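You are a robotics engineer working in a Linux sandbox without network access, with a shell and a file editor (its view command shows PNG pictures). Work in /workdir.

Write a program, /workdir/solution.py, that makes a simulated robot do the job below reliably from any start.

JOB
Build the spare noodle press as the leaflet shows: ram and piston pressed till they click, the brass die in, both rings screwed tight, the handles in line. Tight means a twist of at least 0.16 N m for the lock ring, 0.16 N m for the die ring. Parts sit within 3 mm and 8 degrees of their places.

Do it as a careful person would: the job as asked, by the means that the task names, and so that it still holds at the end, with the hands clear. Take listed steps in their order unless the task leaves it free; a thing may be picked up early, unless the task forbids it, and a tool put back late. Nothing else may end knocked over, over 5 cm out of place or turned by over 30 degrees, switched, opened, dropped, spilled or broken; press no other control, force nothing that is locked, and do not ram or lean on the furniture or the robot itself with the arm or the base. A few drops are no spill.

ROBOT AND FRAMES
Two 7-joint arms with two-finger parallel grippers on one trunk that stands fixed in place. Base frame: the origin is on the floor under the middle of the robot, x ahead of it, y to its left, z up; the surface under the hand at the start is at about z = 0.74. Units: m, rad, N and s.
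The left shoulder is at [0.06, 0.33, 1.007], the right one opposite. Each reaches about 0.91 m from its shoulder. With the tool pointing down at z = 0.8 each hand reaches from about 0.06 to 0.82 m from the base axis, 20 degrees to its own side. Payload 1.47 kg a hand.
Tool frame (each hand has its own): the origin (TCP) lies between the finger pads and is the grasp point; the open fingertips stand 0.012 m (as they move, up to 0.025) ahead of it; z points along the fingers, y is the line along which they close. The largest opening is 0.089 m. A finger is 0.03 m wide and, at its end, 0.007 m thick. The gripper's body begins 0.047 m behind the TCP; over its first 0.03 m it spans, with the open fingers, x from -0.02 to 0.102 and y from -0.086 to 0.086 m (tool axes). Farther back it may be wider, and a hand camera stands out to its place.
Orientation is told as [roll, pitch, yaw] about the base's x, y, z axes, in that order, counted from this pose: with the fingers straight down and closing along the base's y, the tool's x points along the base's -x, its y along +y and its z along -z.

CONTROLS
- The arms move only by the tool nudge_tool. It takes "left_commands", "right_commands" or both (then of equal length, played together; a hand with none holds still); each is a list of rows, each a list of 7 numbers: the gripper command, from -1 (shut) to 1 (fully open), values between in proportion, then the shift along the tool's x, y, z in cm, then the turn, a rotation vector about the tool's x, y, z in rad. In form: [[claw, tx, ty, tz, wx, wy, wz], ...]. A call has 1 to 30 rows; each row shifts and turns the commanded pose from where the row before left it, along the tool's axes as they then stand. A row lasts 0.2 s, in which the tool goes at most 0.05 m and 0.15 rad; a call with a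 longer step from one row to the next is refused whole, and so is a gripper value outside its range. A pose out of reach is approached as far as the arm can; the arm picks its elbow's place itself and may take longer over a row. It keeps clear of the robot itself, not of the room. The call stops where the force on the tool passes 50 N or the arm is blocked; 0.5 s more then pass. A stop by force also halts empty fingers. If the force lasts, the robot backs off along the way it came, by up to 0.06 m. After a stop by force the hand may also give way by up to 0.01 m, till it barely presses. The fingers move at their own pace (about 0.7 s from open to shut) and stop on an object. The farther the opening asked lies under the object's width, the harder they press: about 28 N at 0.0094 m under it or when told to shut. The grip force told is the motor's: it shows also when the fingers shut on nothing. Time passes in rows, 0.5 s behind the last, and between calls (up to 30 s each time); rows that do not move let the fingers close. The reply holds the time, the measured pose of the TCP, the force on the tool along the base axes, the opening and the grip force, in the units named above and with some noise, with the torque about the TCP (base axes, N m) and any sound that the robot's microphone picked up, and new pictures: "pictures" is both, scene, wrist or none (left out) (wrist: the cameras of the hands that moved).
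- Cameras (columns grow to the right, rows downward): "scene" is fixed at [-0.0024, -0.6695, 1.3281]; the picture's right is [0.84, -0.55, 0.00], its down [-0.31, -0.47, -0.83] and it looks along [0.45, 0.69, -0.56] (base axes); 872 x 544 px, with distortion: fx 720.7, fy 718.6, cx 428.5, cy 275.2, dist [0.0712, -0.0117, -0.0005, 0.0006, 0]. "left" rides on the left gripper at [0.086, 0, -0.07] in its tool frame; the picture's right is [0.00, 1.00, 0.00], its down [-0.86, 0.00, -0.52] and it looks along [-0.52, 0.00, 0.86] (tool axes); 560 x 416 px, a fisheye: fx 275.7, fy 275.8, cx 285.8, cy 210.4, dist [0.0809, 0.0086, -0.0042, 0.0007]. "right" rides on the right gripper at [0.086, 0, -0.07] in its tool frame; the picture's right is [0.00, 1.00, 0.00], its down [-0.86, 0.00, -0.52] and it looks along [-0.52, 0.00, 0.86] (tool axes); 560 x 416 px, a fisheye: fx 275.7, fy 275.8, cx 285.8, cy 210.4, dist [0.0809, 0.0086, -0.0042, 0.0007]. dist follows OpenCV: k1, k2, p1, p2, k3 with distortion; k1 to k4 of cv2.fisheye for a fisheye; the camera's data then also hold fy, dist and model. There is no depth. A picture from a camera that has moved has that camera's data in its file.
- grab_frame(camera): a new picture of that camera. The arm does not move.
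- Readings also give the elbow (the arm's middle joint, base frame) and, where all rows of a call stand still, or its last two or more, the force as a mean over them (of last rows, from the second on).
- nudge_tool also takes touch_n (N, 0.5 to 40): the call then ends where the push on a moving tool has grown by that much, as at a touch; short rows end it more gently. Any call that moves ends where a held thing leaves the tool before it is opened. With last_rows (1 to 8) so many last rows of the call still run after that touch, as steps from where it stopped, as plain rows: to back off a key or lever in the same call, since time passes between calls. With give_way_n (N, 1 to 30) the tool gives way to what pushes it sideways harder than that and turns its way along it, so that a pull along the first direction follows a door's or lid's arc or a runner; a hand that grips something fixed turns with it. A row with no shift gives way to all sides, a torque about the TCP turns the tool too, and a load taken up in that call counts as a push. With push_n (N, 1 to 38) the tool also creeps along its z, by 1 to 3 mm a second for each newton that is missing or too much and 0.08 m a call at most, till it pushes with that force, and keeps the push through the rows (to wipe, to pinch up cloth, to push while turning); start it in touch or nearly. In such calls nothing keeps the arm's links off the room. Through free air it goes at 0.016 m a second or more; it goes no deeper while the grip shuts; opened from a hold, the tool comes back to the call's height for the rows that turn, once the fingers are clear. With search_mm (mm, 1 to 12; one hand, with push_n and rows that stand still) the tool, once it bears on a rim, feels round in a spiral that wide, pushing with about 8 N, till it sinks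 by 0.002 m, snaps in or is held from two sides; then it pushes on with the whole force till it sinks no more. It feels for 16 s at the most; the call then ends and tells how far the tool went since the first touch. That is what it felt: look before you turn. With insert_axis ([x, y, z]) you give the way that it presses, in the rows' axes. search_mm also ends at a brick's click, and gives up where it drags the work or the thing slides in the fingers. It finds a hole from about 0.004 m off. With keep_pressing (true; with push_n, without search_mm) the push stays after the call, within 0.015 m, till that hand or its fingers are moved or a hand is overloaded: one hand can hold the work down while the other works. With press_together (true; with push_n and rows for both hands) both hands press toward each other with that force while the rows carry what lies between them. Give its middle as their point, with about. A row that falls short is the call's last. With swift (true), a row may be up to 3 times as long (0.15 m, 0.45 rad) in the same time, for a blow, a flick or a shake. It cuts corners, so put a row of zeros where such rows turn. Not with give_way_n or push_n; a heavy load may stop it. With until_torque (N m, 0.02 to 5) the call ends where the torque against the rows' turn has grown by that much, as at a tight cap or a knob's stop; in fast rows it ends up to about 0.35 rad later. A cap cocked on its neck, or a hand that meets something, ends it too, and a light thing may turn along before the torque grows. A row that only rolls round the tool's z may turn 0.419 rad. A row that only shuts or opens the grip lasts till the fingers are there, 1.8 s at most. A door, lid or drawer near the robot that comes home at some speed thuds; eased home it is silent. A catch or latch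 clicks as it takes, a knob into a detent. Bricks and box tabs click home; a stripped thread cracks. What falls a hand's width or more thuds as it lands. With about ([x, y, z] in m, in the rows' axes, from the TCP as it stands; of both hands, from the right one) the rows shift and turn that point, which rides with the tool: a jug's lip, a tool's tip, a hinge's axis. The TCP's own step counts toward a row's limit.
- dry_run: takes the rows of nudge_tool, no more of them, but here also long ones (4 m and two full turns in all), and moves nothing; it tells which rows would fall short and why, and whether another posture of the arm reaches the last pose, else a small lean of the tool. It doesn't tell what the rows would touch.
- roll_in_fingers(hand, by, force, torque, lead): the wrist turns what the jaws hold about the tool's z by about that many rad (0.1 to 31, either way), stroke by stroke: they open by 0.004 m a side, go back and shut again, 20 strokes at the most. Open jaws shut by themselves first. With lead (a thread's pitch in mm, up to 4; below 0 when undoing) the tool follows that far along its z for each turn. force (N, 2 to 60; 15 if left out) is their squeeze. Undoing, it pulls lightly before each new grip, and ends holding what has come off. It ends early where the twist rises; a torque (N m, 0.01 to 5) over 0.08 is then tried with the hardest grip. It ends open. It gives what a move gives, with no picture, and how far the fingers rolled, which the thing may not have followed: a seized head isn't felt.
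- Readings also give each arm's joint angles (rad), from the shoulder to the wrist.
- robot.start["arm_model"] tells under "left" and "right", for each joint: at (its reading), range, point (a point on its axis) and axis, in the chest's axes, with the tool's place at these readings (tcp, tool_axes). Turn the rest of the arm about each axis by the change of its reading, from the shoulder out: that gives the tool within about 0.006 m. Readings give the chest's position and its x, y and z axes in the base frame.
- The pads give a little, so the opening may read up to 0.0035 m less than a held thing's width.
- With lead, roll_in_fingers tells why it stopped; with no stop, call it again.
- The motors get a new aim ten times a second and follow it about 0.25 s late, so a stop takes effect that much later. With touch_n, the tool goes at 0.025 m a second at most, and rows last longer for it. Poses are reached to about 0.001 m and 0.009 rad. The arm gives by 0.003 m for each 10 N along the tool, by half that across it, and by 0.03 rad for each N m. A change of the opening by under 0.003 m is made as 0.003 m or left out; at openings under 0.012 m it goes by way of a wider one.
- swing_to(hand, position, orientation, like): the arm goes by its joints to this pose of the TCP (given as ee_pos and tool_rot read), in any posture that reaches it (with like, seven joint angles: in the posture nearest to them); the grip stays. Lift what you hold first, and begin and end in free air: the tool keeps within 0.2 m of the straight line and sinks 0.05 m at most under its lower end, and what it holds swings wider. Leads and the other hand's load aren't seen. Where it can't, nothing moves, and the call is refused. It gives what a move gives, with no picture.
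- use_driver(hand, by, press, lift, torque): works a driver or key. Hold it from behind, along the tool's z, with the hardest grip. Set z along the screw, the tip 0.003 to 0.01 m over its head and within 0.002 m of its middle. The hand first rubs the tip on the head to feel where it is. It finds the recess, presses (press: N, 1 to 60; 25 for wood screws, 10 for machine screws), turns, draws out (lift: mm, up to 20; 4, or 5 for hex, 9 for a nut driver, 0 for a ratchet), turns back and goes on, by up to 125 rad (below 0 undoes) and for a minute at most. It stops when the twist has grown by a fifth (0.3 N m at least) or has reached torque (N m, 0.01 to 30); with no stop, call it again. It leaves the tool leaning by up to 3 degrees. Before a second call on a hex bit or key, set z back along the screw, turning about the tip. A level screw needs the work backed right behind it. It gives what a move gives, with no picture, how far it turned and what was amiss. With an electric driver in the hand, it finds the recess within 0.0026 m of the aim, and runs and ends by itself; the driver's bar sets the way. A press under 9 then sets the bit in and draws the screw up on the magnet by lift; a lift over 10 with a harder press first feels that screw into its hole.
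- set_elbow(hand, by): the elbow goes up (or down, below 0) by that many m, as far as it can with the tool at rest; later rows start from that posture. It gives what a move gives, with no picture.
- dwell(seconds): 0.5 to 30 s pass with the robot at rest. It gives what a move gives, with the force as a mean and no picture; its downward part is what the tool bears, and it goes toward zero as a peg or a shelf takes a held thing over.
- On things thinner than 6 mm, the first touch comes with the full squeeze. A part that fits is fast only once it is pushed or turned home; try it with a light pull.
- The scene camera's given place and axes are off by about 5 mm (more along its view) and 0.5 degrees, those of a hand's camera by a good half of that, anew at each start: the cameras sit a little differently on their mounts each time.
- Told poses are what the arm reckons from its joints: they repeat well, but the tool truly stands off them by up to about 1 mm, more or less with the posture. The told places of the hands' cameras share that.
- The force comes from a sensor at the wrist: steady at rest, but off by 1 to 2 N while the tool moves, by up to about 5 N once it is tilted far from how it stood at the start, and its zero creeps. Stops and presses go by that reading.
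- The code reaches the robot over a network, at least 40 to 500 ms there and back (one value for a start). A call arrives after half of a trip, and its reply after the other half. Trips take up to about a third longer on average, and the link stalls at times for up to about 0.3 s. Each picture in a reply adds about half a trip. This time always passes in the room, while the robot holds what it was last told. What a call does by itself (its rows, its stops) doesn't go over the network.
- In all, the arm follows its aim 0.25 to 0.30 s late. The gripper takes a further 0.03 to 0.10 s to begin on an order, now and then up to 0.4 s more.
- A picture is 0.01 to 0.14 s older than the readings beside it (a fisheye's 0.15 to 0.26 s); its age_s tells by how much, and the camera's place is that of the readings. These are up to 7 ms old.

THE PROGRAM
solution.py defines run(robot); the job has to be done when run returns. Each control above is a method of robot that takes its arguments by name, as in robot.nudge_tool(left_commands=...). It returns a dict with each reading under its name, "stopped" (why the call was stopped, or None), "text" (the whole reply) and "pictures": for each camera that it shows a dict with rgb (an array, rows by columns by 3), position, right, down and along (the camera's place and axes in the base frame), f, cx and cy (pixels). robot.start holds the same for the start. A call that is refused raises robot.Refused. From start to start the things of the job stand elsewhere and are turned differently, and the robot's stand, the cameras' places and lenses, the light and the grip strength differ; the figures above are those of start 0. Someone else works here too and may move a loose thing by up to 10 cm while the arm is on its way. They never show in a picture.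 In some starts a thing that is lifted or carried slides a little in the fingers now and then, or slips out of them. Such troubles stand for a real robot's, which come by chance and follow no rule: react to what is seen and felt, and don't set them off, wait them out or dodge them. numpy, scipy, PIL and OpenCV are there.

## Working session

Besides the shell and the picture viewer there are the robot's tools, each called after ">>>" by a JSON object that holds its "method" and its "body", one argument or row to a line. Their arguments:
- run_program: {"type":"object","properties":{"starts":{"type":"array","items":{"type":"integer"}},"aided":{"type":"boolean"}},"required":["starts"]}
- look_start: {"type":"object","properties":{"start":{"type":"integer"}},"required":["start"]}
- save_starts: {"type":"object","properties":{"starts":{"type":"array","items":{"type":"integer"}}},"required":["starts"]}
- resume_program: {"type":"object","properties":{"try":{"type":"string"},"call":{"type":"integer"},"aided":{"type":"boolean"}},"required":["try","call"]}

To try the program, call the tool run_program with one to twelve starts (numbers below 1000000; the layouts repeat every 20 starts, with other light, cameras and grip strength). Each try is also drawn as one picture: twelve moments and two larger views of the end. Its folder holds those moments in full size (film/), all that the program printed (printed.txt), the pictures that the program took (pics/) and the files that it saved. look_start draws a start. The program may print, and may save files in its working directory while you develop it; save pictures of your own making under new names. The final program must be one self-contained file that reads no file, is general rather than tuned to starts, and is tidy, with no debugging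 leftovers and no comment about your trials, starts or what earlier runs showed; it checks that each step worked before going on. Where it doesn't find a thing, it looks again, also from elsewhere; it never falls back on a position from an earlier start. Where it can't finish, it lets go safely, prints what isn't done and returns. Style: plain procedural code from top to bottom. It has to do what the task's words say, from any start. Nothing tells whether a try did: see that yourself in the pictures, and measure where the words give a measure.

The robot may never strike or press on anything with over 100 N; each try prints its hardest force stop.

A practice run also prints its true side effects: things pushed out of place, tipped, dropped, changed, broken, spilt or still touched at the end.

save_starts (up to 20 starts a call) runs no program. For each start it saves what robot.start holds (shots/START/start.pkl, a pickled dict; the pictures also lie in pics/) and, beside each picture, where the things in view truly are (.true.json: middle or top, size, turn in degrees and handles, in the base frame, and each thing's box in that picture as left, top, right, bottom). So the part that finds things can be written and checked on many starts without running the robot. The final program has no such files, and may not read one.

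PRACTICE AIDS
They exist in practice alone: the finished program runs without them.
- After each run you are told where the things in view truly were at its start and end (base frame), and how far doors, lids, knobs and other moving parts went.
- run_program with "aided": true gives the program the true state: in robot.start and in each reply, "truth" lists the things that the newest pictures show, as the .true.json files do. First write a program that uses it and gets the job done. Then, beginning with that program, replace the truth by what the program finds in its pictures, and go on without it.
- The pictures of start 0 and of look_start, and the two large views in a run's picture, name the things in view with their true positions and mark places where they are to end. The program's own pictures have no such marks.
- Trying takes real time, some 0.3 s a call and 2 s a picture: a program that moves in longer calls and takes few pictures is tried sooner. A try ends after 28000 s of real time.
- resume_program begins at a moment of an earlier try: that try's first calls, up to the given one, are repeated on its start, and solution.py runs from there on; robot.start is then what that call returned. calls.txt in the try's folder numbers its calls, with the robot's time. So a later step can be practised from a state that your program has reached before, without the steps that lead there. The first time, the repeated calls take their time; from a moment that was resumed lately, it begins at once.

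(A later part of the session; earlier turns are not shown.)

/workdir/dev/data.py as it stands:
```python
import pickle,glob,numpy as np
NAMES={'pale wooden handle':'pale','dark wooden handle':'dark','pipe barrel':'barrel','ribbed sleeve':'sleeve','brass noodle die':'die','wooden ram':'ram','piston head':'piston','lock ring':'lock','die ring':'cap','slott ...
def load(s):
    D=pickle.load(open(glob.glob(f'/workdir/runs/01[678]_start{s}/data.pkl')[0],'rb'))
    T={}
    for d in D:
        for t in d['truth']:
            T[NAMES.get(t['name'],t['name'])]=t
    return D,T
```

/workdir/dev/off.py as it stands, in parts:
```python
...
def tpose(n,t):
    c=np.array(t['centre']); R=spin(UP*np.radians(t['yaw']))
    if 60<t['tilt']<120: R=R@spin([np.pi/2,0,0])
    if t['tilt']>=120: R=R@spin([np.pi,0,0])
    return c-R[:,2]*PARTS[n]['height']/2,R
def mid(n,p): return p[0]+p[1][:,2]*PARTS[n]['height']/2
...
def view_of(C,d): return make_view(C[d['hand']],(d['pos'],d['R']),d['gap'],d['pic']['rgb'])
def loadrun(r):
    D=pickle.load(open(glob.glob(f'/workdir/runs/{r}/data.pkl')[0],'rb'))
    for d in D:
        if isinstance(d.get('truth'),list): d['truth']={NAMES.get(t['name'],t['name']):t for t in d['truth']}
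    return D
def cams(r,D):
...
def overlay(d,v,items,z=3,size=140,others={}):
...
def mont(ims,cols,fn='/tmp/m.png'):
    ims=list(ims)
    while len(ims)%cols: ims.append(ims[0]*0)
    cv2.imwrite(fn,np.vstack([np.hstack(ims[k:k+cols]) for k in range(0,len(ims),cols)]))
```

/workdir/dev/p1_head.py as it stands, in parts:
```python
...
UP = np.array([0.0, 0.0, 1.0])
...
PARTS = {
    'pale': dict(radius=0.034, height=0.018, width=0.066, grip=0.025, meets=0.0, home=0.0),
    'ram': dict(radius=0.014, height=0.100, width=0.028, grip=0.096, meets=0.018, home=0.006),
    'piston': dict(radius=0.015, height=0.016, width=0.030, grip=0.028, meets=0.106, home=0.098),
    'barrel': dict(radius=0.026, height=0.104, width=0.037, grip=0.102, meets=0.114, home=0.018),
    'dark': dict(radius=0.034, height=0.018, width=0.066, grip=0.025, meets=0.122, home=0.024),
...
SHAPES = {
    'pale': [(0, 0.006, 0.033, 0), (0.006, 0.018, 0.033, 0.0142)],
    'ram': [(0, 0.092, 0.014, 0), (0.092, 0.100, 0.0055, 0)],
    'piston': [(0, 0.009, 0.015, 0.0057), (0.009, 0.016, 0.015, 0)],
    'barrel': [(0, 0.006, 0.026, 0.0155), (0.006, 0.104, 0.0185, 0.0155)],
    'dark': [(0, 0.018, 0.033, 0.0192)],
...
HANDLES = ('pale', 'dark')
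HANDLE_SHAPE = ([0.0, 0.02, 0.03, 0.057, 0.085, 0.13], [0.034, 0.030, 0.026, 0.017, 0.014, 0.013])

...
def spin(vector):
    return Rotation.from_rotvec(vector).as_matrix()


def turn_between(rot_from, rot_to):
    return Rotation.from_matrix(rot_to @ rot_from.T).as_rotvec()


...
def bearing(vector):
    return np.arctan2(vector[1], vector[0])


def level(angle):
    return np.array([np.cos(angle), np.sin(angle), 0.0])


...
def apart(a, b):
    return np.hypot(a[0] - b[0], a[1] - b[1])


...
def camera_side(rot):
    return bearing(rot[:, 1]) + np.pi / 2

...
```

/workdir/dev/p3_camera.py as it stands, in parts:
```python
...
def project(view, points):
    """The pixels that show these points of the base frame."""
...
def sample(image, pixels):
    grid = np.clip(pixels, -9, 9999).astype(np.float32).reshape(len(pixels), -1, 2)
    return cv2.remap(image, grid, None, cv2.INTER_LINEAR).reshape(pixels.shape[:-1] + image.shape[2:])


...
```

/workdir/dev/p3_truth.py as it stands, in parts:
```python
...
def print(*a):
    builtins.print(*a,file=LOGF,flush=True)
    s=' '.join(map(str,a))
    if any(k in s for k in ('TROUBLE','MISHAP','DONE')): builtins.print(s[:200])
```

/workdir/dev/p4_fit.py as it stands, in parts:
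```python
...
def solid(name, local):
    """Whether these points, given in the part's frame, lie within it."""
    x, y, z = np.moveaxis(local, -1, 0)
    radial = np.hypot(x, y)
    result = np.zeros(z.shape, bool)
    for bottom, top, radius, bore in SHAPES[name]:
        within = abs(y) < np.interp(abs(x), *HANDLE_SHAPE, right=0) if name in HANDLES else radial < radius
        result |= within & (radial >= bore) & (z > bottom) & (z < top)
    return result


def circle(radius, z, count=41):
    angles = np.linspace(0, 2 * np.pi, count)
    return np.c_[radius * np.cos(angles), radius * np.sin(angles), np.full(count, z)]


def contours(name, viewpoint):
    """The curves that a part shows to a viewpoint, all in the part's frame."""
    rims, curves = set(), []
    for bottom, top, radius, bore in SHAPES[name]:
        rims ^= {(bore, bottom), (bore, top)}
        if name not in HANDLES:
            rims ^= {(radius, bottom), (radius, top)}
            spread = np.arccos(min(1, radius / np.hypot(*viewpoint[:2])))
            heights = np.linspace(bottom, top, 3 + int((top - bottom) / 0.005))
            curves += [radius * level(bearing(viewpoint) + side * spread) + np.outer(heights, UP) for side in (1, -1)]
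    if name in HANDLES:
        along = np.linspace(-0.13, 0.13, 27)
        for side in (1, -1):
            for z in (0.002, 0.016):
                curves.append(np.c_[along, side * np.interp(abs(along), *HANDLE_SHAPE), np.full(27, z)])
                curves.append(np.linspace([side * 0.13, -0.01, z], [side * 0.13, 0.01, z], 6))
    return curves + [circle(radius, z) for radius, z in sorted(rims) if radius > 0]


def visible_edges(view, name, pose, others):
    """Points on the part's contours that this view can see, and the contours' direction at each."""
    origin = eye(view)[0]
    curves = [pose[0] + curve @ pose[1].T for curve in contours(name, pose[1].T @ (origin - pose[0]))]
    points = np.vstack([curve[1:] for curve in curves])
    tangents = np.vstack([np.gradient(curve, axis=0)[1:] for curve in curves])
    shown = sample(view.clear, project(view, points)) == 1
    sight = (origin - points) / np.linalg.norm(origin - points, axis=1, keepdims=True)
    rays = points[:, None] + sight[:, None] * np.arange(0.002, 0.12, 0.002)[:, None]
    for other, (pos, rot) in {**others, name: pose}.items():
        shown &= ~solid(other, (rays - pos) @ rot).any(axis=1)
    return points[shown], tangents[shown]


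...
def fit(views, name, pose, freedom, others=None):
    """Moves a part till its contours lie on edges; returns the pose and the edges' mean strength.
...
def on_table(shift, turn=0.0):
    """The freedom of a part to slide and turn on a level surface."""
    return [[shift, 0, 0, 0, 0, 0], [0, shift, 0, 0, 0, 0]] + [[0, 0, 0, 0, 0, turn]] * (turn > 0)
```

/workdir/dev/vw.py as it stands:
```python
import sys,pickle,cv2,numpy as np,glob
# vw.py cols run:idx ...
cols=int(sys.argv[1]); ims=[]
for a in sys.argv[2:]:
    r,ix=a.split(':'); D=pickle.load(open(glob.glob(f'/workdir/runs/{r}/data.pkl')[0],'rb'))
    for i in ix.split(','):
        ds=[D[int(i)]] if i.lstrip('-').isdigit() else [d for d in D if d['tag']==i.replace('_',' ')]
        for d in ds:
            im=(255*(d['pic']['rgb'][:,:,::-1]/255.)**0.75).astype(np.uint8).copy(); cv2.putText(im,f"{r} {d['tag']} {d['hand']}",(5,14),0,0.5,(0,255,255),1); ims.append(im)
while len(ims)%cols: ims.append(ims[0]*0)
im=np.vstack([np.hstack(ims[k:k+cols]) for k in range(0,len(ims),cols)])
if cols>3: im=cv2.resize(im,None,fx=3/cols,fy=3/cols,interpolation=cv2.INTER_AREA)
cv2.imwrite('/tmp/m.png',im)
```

View /tmp/m.png

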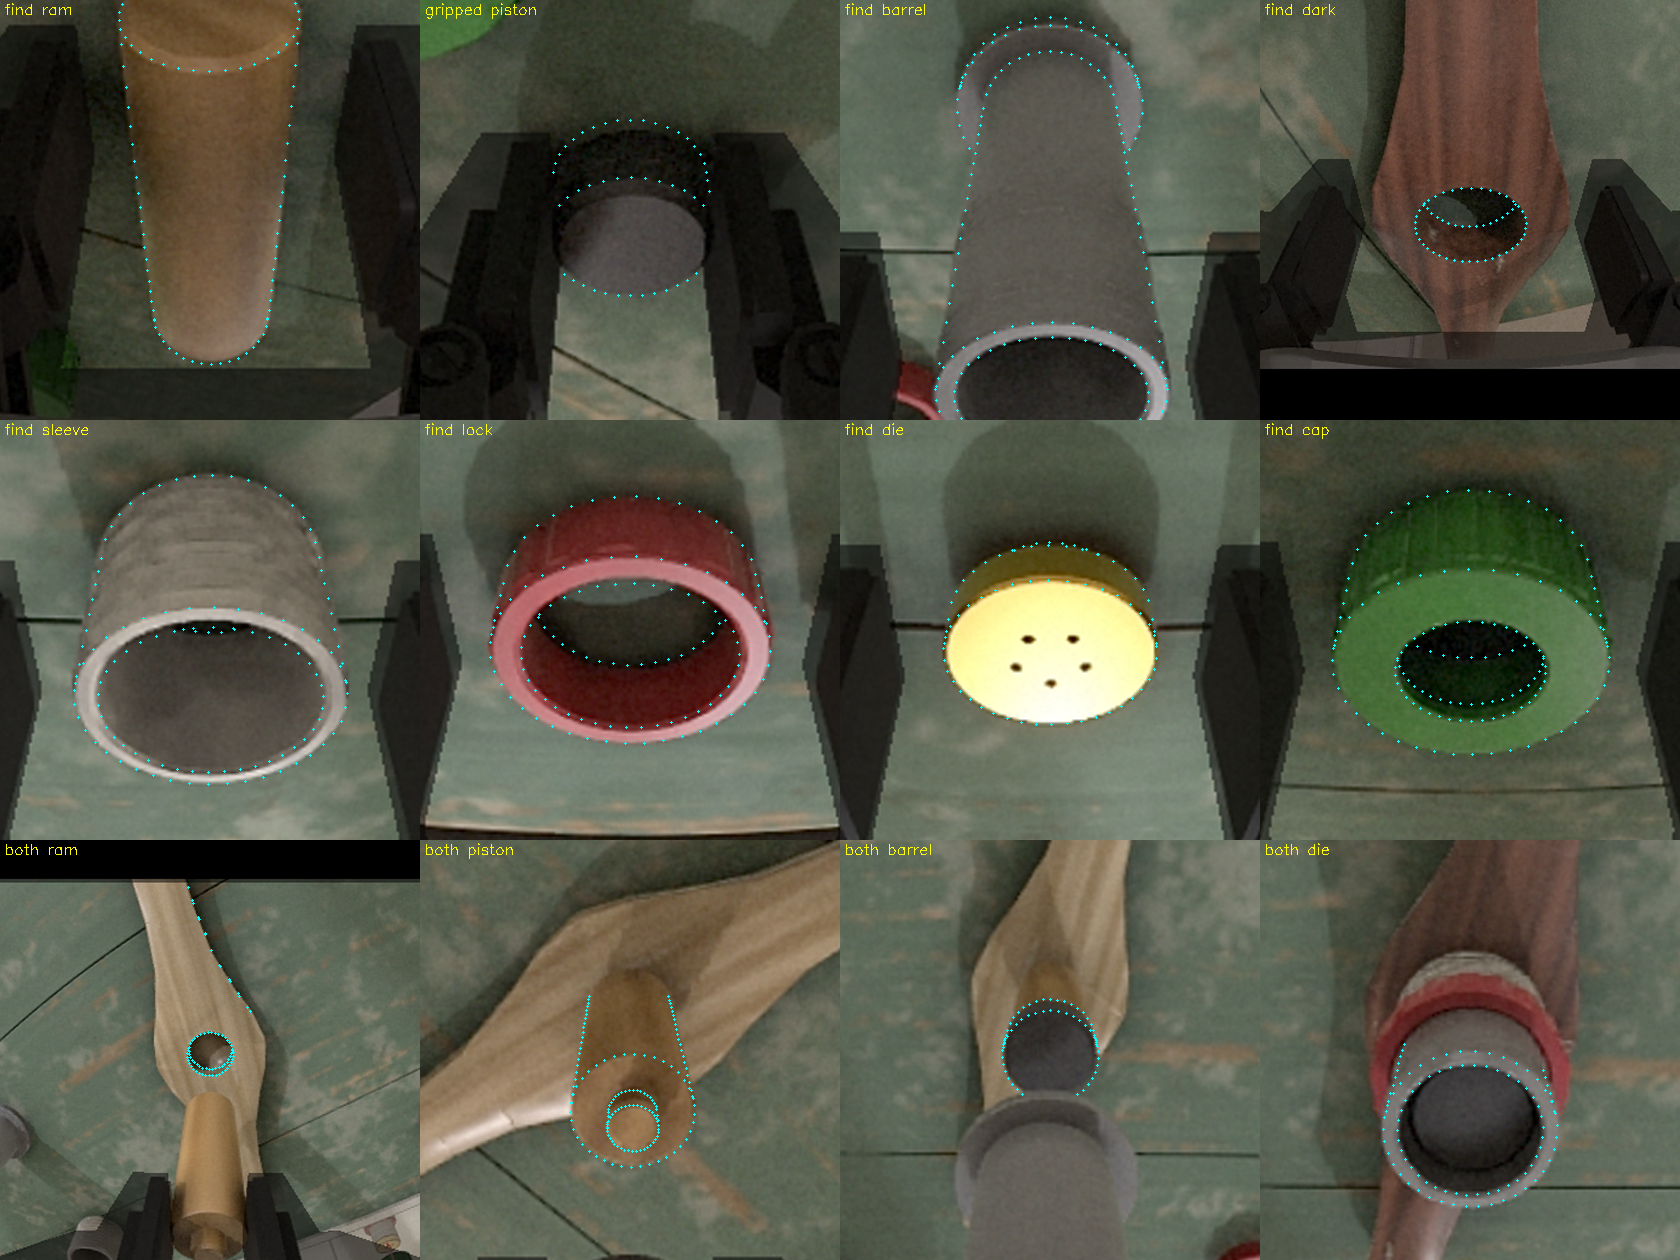

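```bash
cd /workdir/dev && cat > t6.py <<'E'
from off import *
ims=[]
for r in ('020_start44','020_start48','021_start52','021_start54'):
    D=loadrun(r); C=cams(r,D)
    for tag in ('find piston','after piston'):
        d=[d for d in D if d['tag']==tag][-1]; v=view_of(C,d); n='piston'
        p=tpose(n,d['truth'][n]); q,s=fit([v],n,p,on_table(.003))
        d['pic']['rgb']=np.clip(d['pic']['rgb']*1.8,0,255).astype(np.uint8)
        ims.append(overlay(d,v,[(n,q,(255,255,0))],z=4,size=100))
    for tag,n in (('find dark','dark'),):
        d=[d for d in D if d['tag']==tag][0]; v=view_of(C,d); p=tpose(n,d['truth'][n]); q,s=fit([v],n,p,on_table(.003,.03))
        for z in (0.004,0.009,0.014)[1:2]:
            g=q[0]+np.dstack([*np.meshgrid(np.arange(-.14,.14,.00035),np.arange(-.035,.035,.00035)),np.full((201,801),z)][:0] or [*(m:=np.meshgrid(np.arange(800)*.00035-.14,np.arange(200)*.00035-.035)),m[0]*0+z])@q[1].T
            im=sample((255*(d['pic']['rgb'][:,:,::-1]/255.)**.6).astype(np.uint8),project(v,g))
            for x in np.linspace(-.13,.13,53):
                for sd in (1,-1): cv2.circle(im,(int((x+.14)/.00035),int((sd*np.interp(abs(x),*HANDLE_SHAPE)+.035)/.00035)),1,(255,255,0),-1)
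            globals().setdefault('H',[]).append(im)
mont(ims,4); a=cv2.imread('/tmp/m.png'); mont(H,2); cv2.imwrite('/tmp/m.png',np.vstack([a,cv2.imread('/tmp/m.png')]))
E
time python t6.py
```

```text
020_start44 left True 7 [-1.15  2.65  1.19] [-0.11 -0.23  4.43]
020_start44 right True 12 [1.09 3.63 0.49] [-0.14 -0.23  4.36]
020_start48 left True 9 [-1.39 -1.34  4.09] [-0.07 -0.31  4.02]
020_start48 right True 12 [0.18 1.69 3.67] [-0.03 -0.31  4.02]
021_start52 left True 11 [ 2.95  0.79 -3.11] [-0.16 -0.28  4.02]
021_start52 right True 12 [-5.28  0.45  3.37] [-0.12 -0.31  3.99]
021_start54 left True 9 [ 2.44  0.77 -3.13] [-0.15 -0.23  4.06]
021_start54 right True 12 [ 3.57 -1.94 -3.08] [-0.09 -0.25  4.09]
real	0m7.840s
user	0m10.605s
sys	0m1.088s
```

View /tmp/m.png

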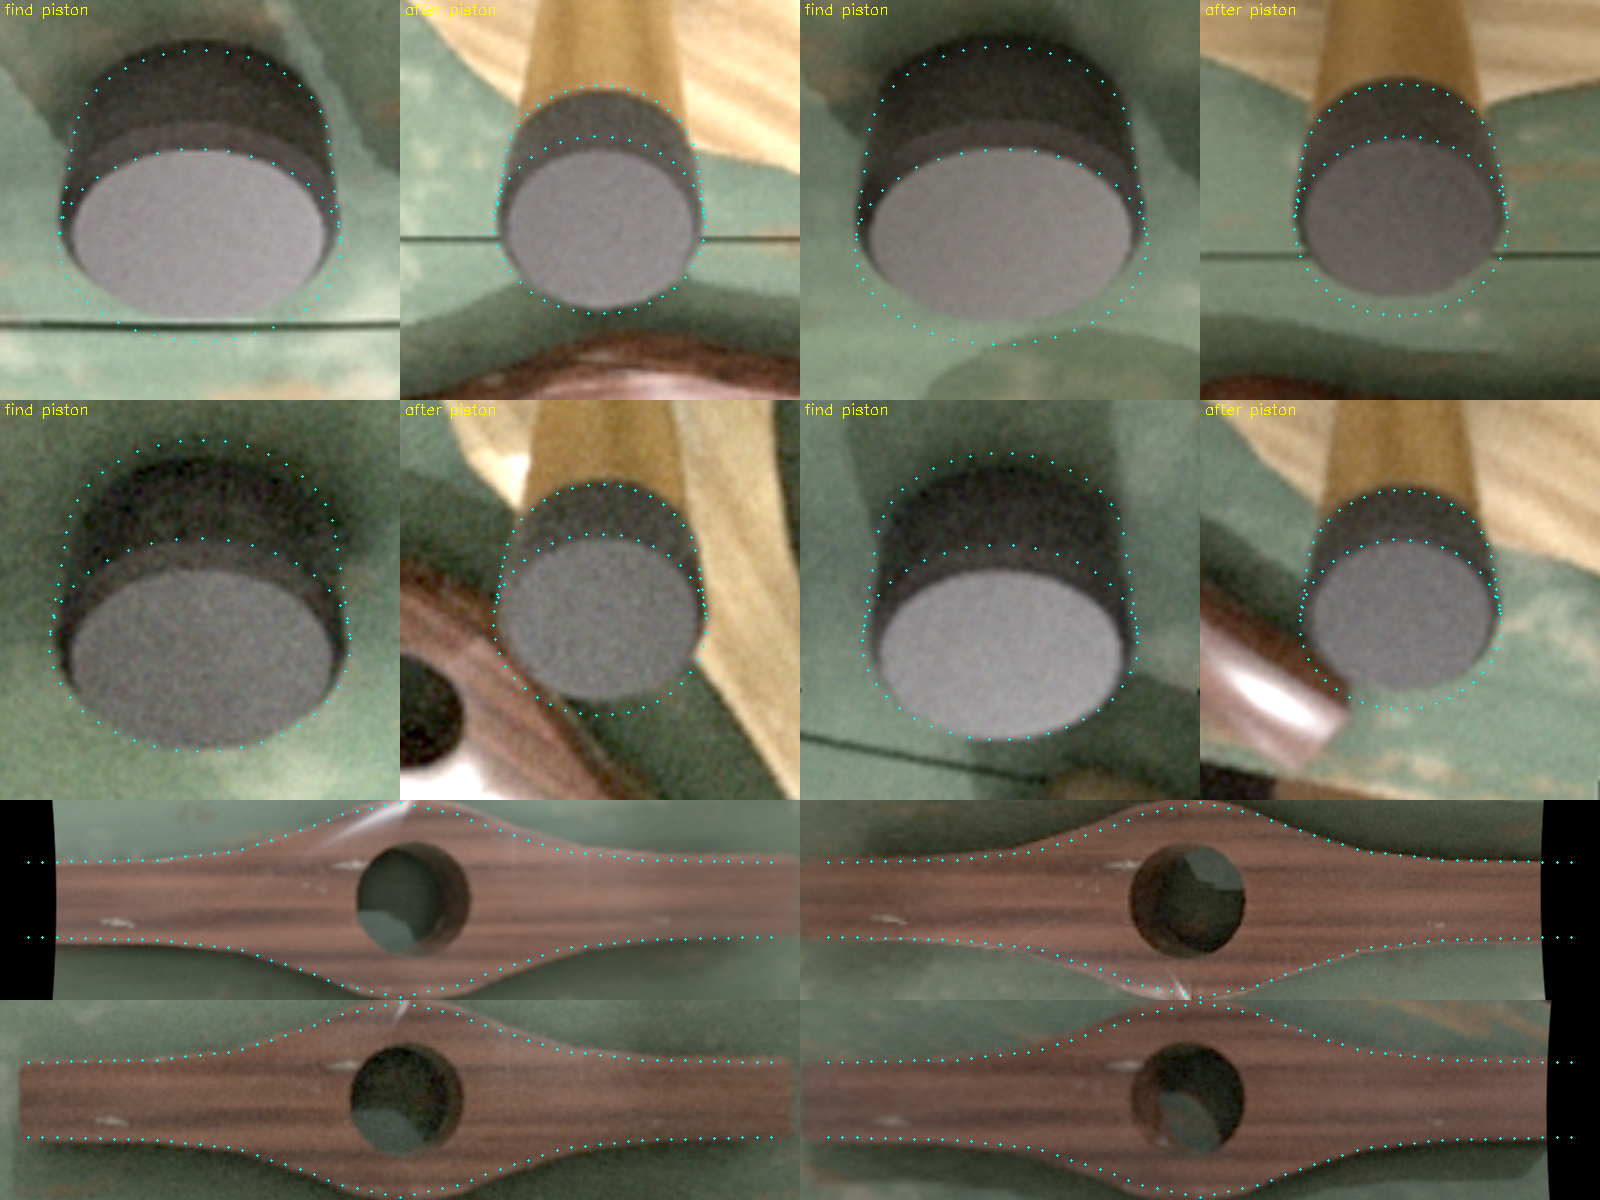

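```bash
cd /workdir/dev && python - <<'E'
s=open('p1_head.py').read()
s=s.replace("'piston': [(0, 0.009, 0.015, 0.0057), (0.009, 0.016, 0.015, 0)],","'piston': [(0, 0.009, 0.0149, 0.0057), (0.009, 0.013, 0.0149, 0), (0.013, 0.016, 0.0134, 0)],")
s=s.replace("[0.034, 0.030, 0.026, 0.017, 0.014, 0.013]","[0.033, 0.030, 0.026, 0.017, 0.014, 0.013]")
open('p1_head.py','w').write(s)
s=open('p4_fit.py').read()
a=s.index('def contours'); b=s.index('def visible_edges')
s=s[:a]+'''def contours(name, viewpoint):
    """The curves that a part shows to a viewpoint, all in the part's frame."""
    curves = []
    around = 1e-4 * np.array([[0, 1, 1], [0, 1, -1], [0, -1, 1], [0, -1, -1]])
    for bottom, top, radius, bore in SHAPES[name]:
        for size in [bore] * (bore > 0) + [radius] * (name not in HANDLES):
            curves += [circle(size, z) for z in (bottom, top) if solid(name, [0, size, z] + around).sum() == 1]
        if name not in HANDLES:
            spread = np.arccos(min(1, radius / np.hypot(*viewpoint[:2])))
            heights = np.linspace(bottom, top, 2 + int((top - bottom) / 0.004))
            curves += [radius * level(bearing(viewpoint) + side * spread) + np.outer(heights, UP) for side in (1, -1)]
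    for side in (1, -1) * (name in HANDLES):
        along = np.linspace(-0.13, 0.13, 41)
        widths = np.interp(abs(along), *HANDLE_SHAPE)
        rim = 0.009 + 0.005 * np.sign(viewpoint[2]) * np.sign(widths - side * viewpoint[1])
        end = 0.009 + 0.008 * np.sign(viewpoint[2]) * np.sign(0.13 - side * viewpoint[0])
        curves += [np.c_[along, side * widths, rim], np.linspace([side * 0.13, -0.012, end], [side * 0.13, 0.009, end], 8)]
    return curves


'''+s[b:]
s=s.replace("""        within = abs(y) < np.interp(abs(x), *HANDLE_SHAPE, right=0) if name in HANDLES else radial < radius
""","""        within = abs(y) + 0.002 < np.interp(abs(x) + 0.002, *HANDLE_SHAPE, right=0) if name in HANDLES else radial < radius
""")
open('p4_fit.py','w').write(s)
E
cat > t7.py <<'E'
from off import *
import sys
R=[os.path.basename(os.path.dirname(p)) for p in sorted(glob.glob('/workdir/runs/02[01]_*/data.pkl'))]
S={}; rng=np.random.default_rng(1); bad=[]
TGT={'ram':'pale','piston':'ram','barrel':'piston','dark':'barrel','sleeve':'barrel','lock':'barrel','die':'barrel','cap':'die','pale':None}
for r in R:
    D=loadrun(r); C=cams(r,D)
    for i,d in enumerate(D):
        k,*n=d['tag'].split()
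        if k not in('find','gripped','both','after','screw','screwed'): continue
        n=n[0]; 
        if k=='both': n=TGT[n]
        if k=='find' and d['pos'][2]<d['truth'].get(n,{'foot_top_z':[0,0]})['foot_top_z'][1]+.04: k='close'
        if n not in d['truth']: continue
        p=tpose(n,d['truth'][n]); v=view_of(C,d)
        if k in('find','close') and apart(p[0],d['pos'])>.05: continue
        oth={m:tpose(m,t) for m,t in d['truth'].items() if m in PARTS and m!=n}
        turn=.05 if n in HANDLES or abs(p[1][2,2])<.5 else 0
        g=(p[0]+np.r_[rng.normal(0,.002,2),0],spin(UP*rng.normal(0,turn/2))@p[1])
        q,s=fit([v],n,g,on_table(.003,turn),oth)
        e=1000*(mid(n,q)-mid(n,p)); side=camera_side(d['R']); e=np.array([e@level(side),e@level(side+np.pi/2),np.degrees(turn_between(p[1],q[1])[2])])
        S.setdefault((k,n),[]).append([*e,s])
        if np.hypot(*e[:2])>2: print('BAD',r,i,d['tag'],e,round(float(s),2)); bad.append(overlay(d,v,[(n,q,(255,255,0)),(n,p,(0,0,255))],z=2,size=160,others=oth))
for k in sorted(S):
    a=np.array(S[k]); print(k,len(a),np.median(a,0),a.std(0)[:3],'minscore %.2f'%a[:,3].min())
if bad: mont(bad[:20],5)
E
time python t7.py | grep -v True
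```

```text
BAD 020_start41 16 gripped ram [ 6.72 -0.47 -3.38] 0.42
BAD 020_start42 10 gripped ram [ 6.51  0.3  -2.48] 0.47
020_start43 left False 10 [ 2.34 -1.68 -2.81] [ 0.03 -0.2   4.28]
020_start43 right False 12 [-6.15 -2.87 13.57] [ 0.14 -0.26  4.27]
BAD 020_start43 8 find pale [ 4.13  2.91 -0.56] 0.41
BAD 020_start43 9 find pale [ 2.25 -0.77  0.33] 0.26
BAD 020_start43 10 gripped pale [-3.89  2.61 -1.46] 0.26
BAD 020_start43 13 find pale [-1.21  2.05 -0.74] 0.37
BAD 020_start43 16 gripped ram [ 2.15  1.1  -1.86] 0.26
BAD 020_start43 20 both ram [ 1.34  2.07 -0.86] 0.5
BAD 020_start43 22 after ram [-4.05  2.32  0.  ] 0.27
BAD 020_start43 30 find barrel [2.97 1.75 0.  ] 0.4
BAD 020_start43 31 find barrel [0.76 2.28 0.  ] 0.25
BAD 020_start43 32 gripped barrel [1.54 3.48 0.  ] 0.29
BAD 020_start43 36 after barrel [4.51 2.55 0.  ] 0.38
BAD 020_start43 44 find sleeve [3.52 1.81 0.  ] 0.48
BAD 020_start43 45 find sleeve [5.42 1.15 0.  ] 0.27
BAD 020_start43 46 gripped sleeve [5.59 1.43 0.  ] 0.29
BAD 020_start43 48 both sleeve [1.66 1.62 0.  ] 0.47
BAD 020_start43 50 after sleeve [3.04 2.08 0.  ] 0.55
BAD 020_start43 51 find lock [7.65 0.01 0.  ] 0.53
BAD 020_start43 52 find lock [-4.86  2.28  0.  ] 0.33
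BAD 020_start43 53 gripped lock [-4.96  2.71  0.  ] 0.38
BAD 020_start43 55 both lock [2.   2.45 0.  ] 0.48
BAD 020_start43 57 after lock [3.1  2.56 0.  ] 0.49
BAD 020_start43 62 find die [3.17 1.39 0.  ] 0.49
BAD 020_start43 63 find die [1.36 3.36 0.  ] 0.33
BAD 020_start43 64 gripped die [2.25 4.07 0.  ] 0.41
BAD 020_start43 66 both die [ 7.86 -0.84  0.  ] 0.48
BAD 020_start43 68 after die [8.7  0.05 0.  ] 0.47
BAD 020_start44 15 find ram [-2.16  0.27  0.41] 0.53
BAD 020_start44 16 gripped ram [ 2.2   3.28 -1.82] 0.32
BAD 020_start47 10 gripped ram [ 7.21 -0.03 -1.08] 0.49
BAD 020_start49 15 find ram [-2.01 -0.08  0.89] 0.53
BAD 020_start49 16 gripped ram [ 4.19 -1.07 -4.79] 0.37
BAD 020_start50 9 find ram [-2.05  0.22 -0.11] 0.5
BAD 020_start50 10 gripped ram [ 5.4  -0.34 -6.77] 0.39
BAD 021_start45 15 find ram [-2.03 -0.58  0.17] 0.57
BAD 021_start45 16 gripped ram [ 6.37  0.05 -3.19] 0.42
BAD 021_start46 10 gripped ram [ 5.96  0.18 -6.89] 0.35
BAD 021_start51 25 gripped ram [ 5.78 -0.65 -0.85] 0.44
BAD 021_start51 31 after ram [2.31 0.04 0.  ] 0.49
BAD 021_start51 59 after sleeve [ 2.09 -0.11  0.  ] 0.56
BAD 021_start51 66 after lock [-1.4  -1.64  0.  ] 0.63
BAD 021_start52 16 gripped ram [ 6.21 -0.55 -3.04] 0.48
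BAD 021_start52 62 after sleeve [2.16 0.45 0.  ] 0.53
BAD 021_start53 10 gripped ram [ 5.7   0.6  -0.43] 0.46
BAD 021_start54 53 gripped lock [-1.63 -1.41  0.  ] 0.72
BAD 021_start54 59 find die [-1.63 -1.3   0.  ] 0.74
BAD 021_start54 60 gripped die [-0.74 -1.9   0.  ] 0.75
BAD 021_start56 10 gripped ram [ 6.   -0.43  1.87] 0.44
BAD 021_start57 44 after sleeve [3.84 0.01 0.  ] 0.55
BAD 021_start58 10 gripped ram [6.07 6.03 1.88] 0.28
BAD 021_start58 44 after sleeve [ 1.48 -1.48  0.  ] 0.54
BAD 021_start59 16 gripped ram [ 6.9   0.51 -5.32] 0.4
BAD 021_start59 29 after piston [-2.06 -0.43  0.  ] 0.6
BAD 021_start59 34 both barrel [-2.11 -0.34  0.  ] 0.59
BAD 021_start59 72 gripped die [1.98 0.37 0.  ] 0.61
BAD 021_start60 20 gripped ram [-2.09  0.57  0.46] 0.52
('after', 'barrel') 18 [ 0.08 -0.21  0.    0.54] [1.16 0.91 0.  ] minscore 0.38
('after', 'cap') 13 [-0.18 -0.34  0.    0.67] [0.55 0.44 0.  ] minscore 0.64
('after', 'dark') 17 [ 0.41 -0.21  0.01  0.55] [0.47 0.48 0.3 ] minscore 0.50
('after', 'die') 14 [-0.1  -0.16  0.    0.67] [2.36 0.47 0.  ] minscore 0.47
('after', 'lock') 15 [-0.44 -0.22  0.    0.61] [1.07 0.95 0.  ] minscore 0.49
('after', 'piston') 18 [-0.3  -0.38  0.    0.58] [0.65 0.44 0.  ] minscore 0.49
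('after', 'ram') 19 [0.61 0.04 0.   0.47] [1.24 0.6  0.  ] minscore 0.27
('after', 'sleeve') 15 [ 0.55 -0.02  0.    0.55] [1.28 0.85 0.  ] minscore 0.53
('both', 'barrel') 61 [ 0.15 -0.2   0.    0.55] [1.17 0.63 0.  ] minscore 0.42
('both', 'die') 13 [ 0.08 -0.21  0.    0.66] [0.52 0.32 0.  ] minscore 0.60
('both', 'pale') 19 [-0.31 -0.05  0.18  0.61] [0.76 0.77 0.55] minscore 0.50
('both', 'piston') 18 [-0.13 -0.25  0.    0.59] [0.95 0.59 0.  ] minscore 0.46
('both', 'ram') 18 [-0.19 -0.23  0.    0.46] [0.75 0.41 0.  ] minscore 0.42
('close', 'barrel') 18 [-0.05 -0.16  0.    0.53] [0.49 0.73 0.  ] minscore 0.25
('close', 'cap') 13 [-0.4  -0.3   0.    0.69] [0.48 0.67 0.  ] minscore 0.61
('close', 'dark') 18 [-0.27 -0.26  0.35  0.52] [0.38 0.48 0.53] minscore 0.48
('close', 'die') 17 [-0.31 -0.21  0.    0.72] [0.74 1.02 0.  ] minscore 0.33
('close', 'lock') 15 [-0.47 -0.46  0.    0.68] [1.27 0.79 0.  ] minscore 0.33
('close', 'pale') 11 [-0.13 -0.19  0.45  0.52] [0.93 0.82 0.79] minscore 0.26
('close', 'piston') 18 [-0.45 -0.5   0.    0.57] [0.65 0.35 0.  ] minscore 0.49
('close', 'ram') 21 [-1.52  0.06  0.34  0.54] [0.43 0.4  0.33] minscore 0.47
('close', 'sleeve') 15 [ 0.05 -0.06  0.    0.56] [1.6 0.5 0. ] minscore 0.27
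('find', 'barrel') 18 [ 0.03 -0.08  0.    0.5 ] [0.82 0.68 0.  ] minscore 0.40
('find', 'cap') 14 [ 0.   -0.43  0.    0.71] [0.44 0.57 0.  ] minscore 0.66
('find', 'dark') 23 [-0.07  0.04  0.17  0.59] [0.32 0.57 0.35] minscore 0.56
('find', 'die') 17 [-0.2   0.01  0.    0.67] [0.97 0.64 0.  ] minscore 0.49
('find', 'lock') 15 [ 0.08 -0.35  0.    0.71] [2.03 0.46 0.  ] minscore 0.53
('find', 'pale') 22 [-0.27  0.13 -0.11  0.61] [1.06 1.06 0.33] minscore 0.37
('find', 'piston') 19 [-0.29 -0.29  0.    0.53] [0.64 0.39 0.  ] minscore 0.45
('find', 'ram') 22 [-0.15  0.22  0.44  0.57] [0.67 0.45 0.39] minscore 0.52
('find', 'sleeve') 17 [-0.08  0.06  0.    0.68] [1.13 0.59 0.  ] minscore 0.48
('gripped', 'barrel') 18 [ 0.05 -0.12  0.    0.52] [0.6  0.89 0.  ] minscore 0.29
('gripped', 'cap') 13 [-0.44 -0.64  0.    0.69] [0.57 0.64 0.  ] minscore 0.62
('gripped', 'dark') 18 [-0.39 -0.31  0.34  0.54] [0.31 0.51 0.46] minscore 0.50
('gripped', 'die') 17 [ 0.46 -0.17  0.    0.71] [1.01 1.2  0.  ] minscore 0.41
('gripped', 'lock') 15 [-0.44 -0.36  0.    0.67] [1.3  0.94 0.  ] minscore 0.38
('gripped', 'pale') 11 [-0.32  0.12  0.41  0.55] [1.2  1.03 0.81] minscore 0.26
('gripped', 'piston') 18 [-0.73 -0.26  0.    0.54] [0.52 0.44 0.  ] minscore 0.48
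('gripped', 'ram') 20 [ 5.74  0.01 -1.84  0.44] [3.28 1.56 3.2 ] minscore 0.26
('gripped', 'sleeve') 15 [ 0.04 -0.2   0.    0.58] [1.55 0.52 0.  ] minscore 0.29
('screw', 'cap') 4 [-0.36 -0.27  0.    0.69] [0.17 0.19 0.  ] minscore 0.62
('screw', 'lock') 5 [-0.53 -0.09  0.    0.59] [0.47 0.72 0.  ] minscore 0.56
('screwed', 'cap') 4 [ 0.09 -0.55  0.    0.66] [0.31 0.29 0.  ] minscore 0.61
('screwed', 'lock') 5 [-0.16 -0.61  0.    0.63] [0.52 0.35 0.  ] minscore 0.60
real	0m43.386s
user	0m54.882s
sys	0m3.866s
```

View /tmp/m.png

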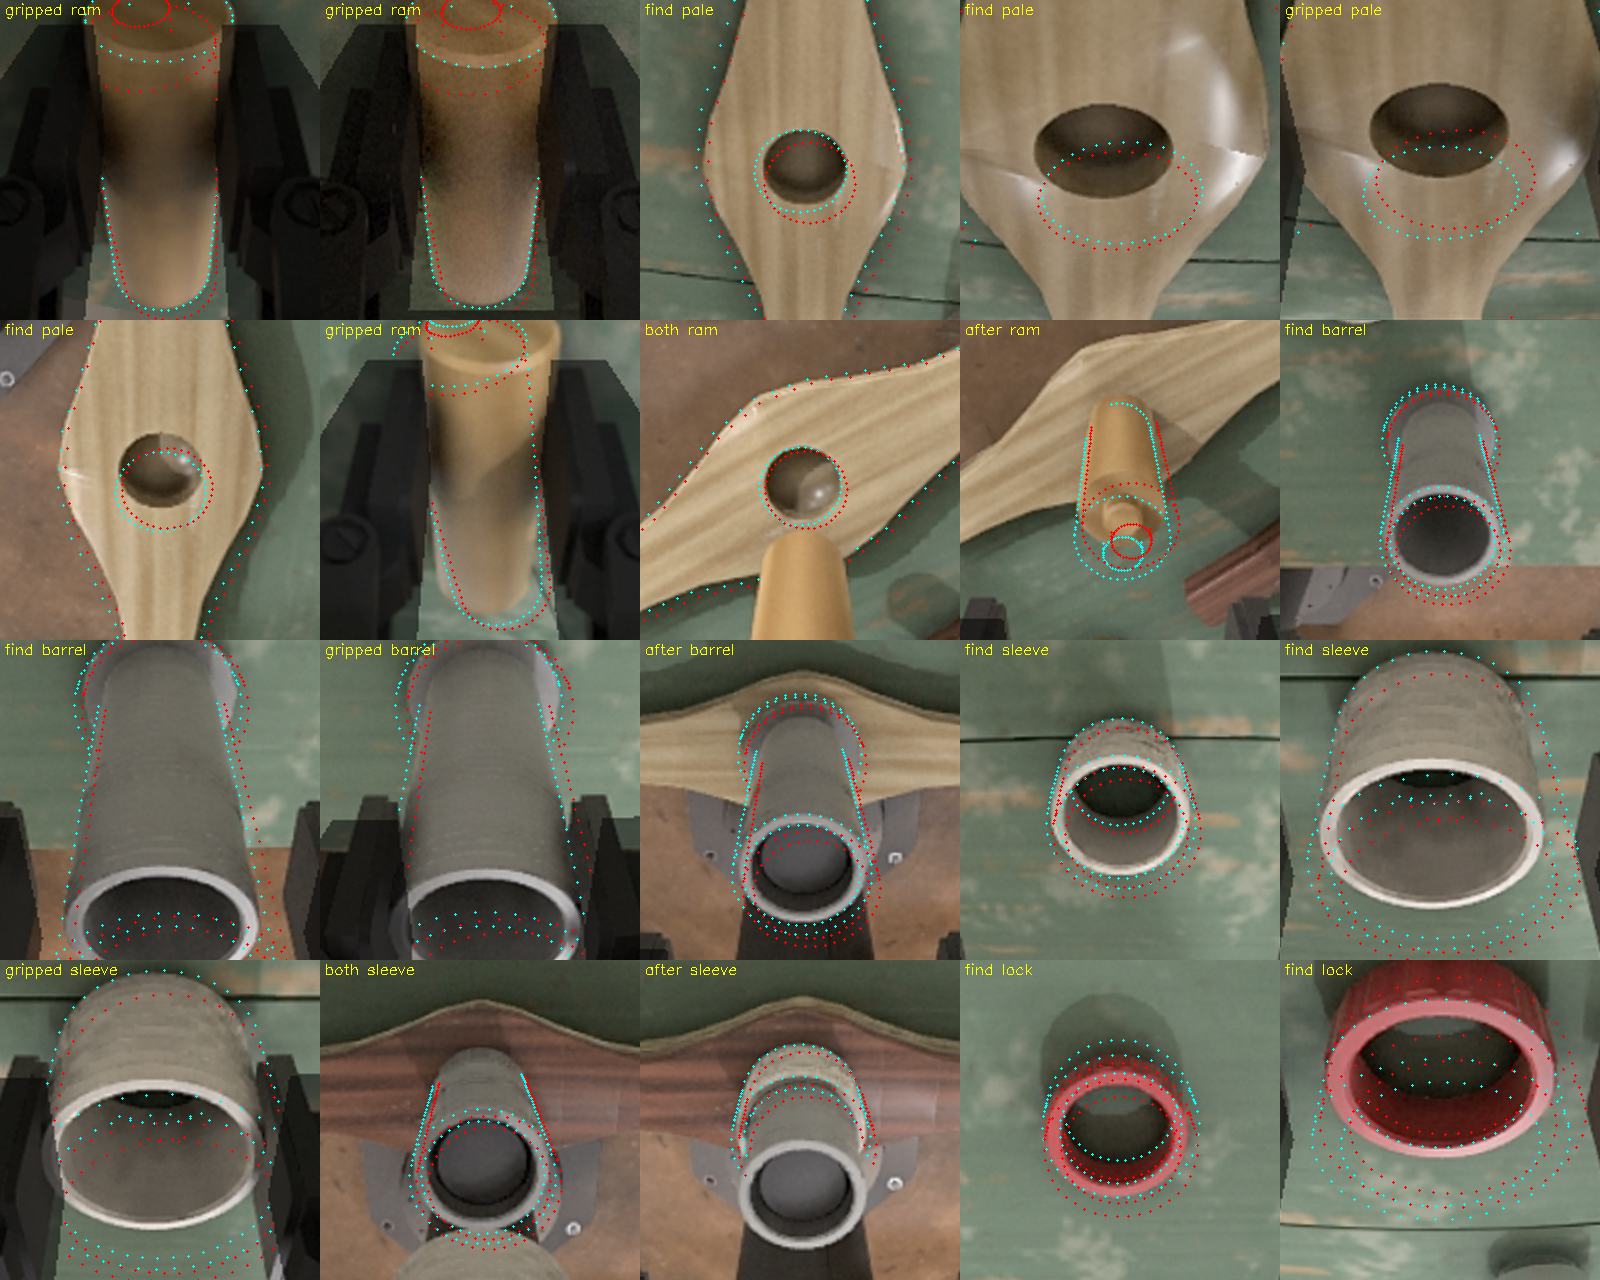

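```bash
cd /workdir/dev && python vw.py 3 020_start43:0,3,4,7,30,44 && cp /tmp/m.png /tmp/a.png; python - <<'E'
from off import *
D=loadrun('020_start42')
for i in (9,10,11): print(D[i]['tag'],D[i]['pos']*1000,D[i]['truth']['ram'])
E
```

```text
find ram [490.1 298.9 767.8] {'name': 'wooden ram', 'centre': [0.51, 0.308, 0.754], 'size': [0.028, 0.028, 0.1], 'yaw': 116.0, 'tilt': 90, 'foot_top_z': [0.74, 0.768]}
gripped ram [490.1 298.9 767.8] {'name': 'wooden ram', 'centre': [0.51, 0.309, 0.754], 'size': [0.028, 0.028, 0.1], 'yaw': -61.0, 'tilt': 90, 'foot_top_z': [0.74, 0.769]}
lifted ram [490.3 298.7 837.6] {'name': 'wooden ram', 'centre': [0.51, 0.309, 0.824], 'size': [0.028, 0.028, 0.1], 'yaw': -60.0, 'tilt': 90, 'foot_top_z': [0.809, 0.839]}
```

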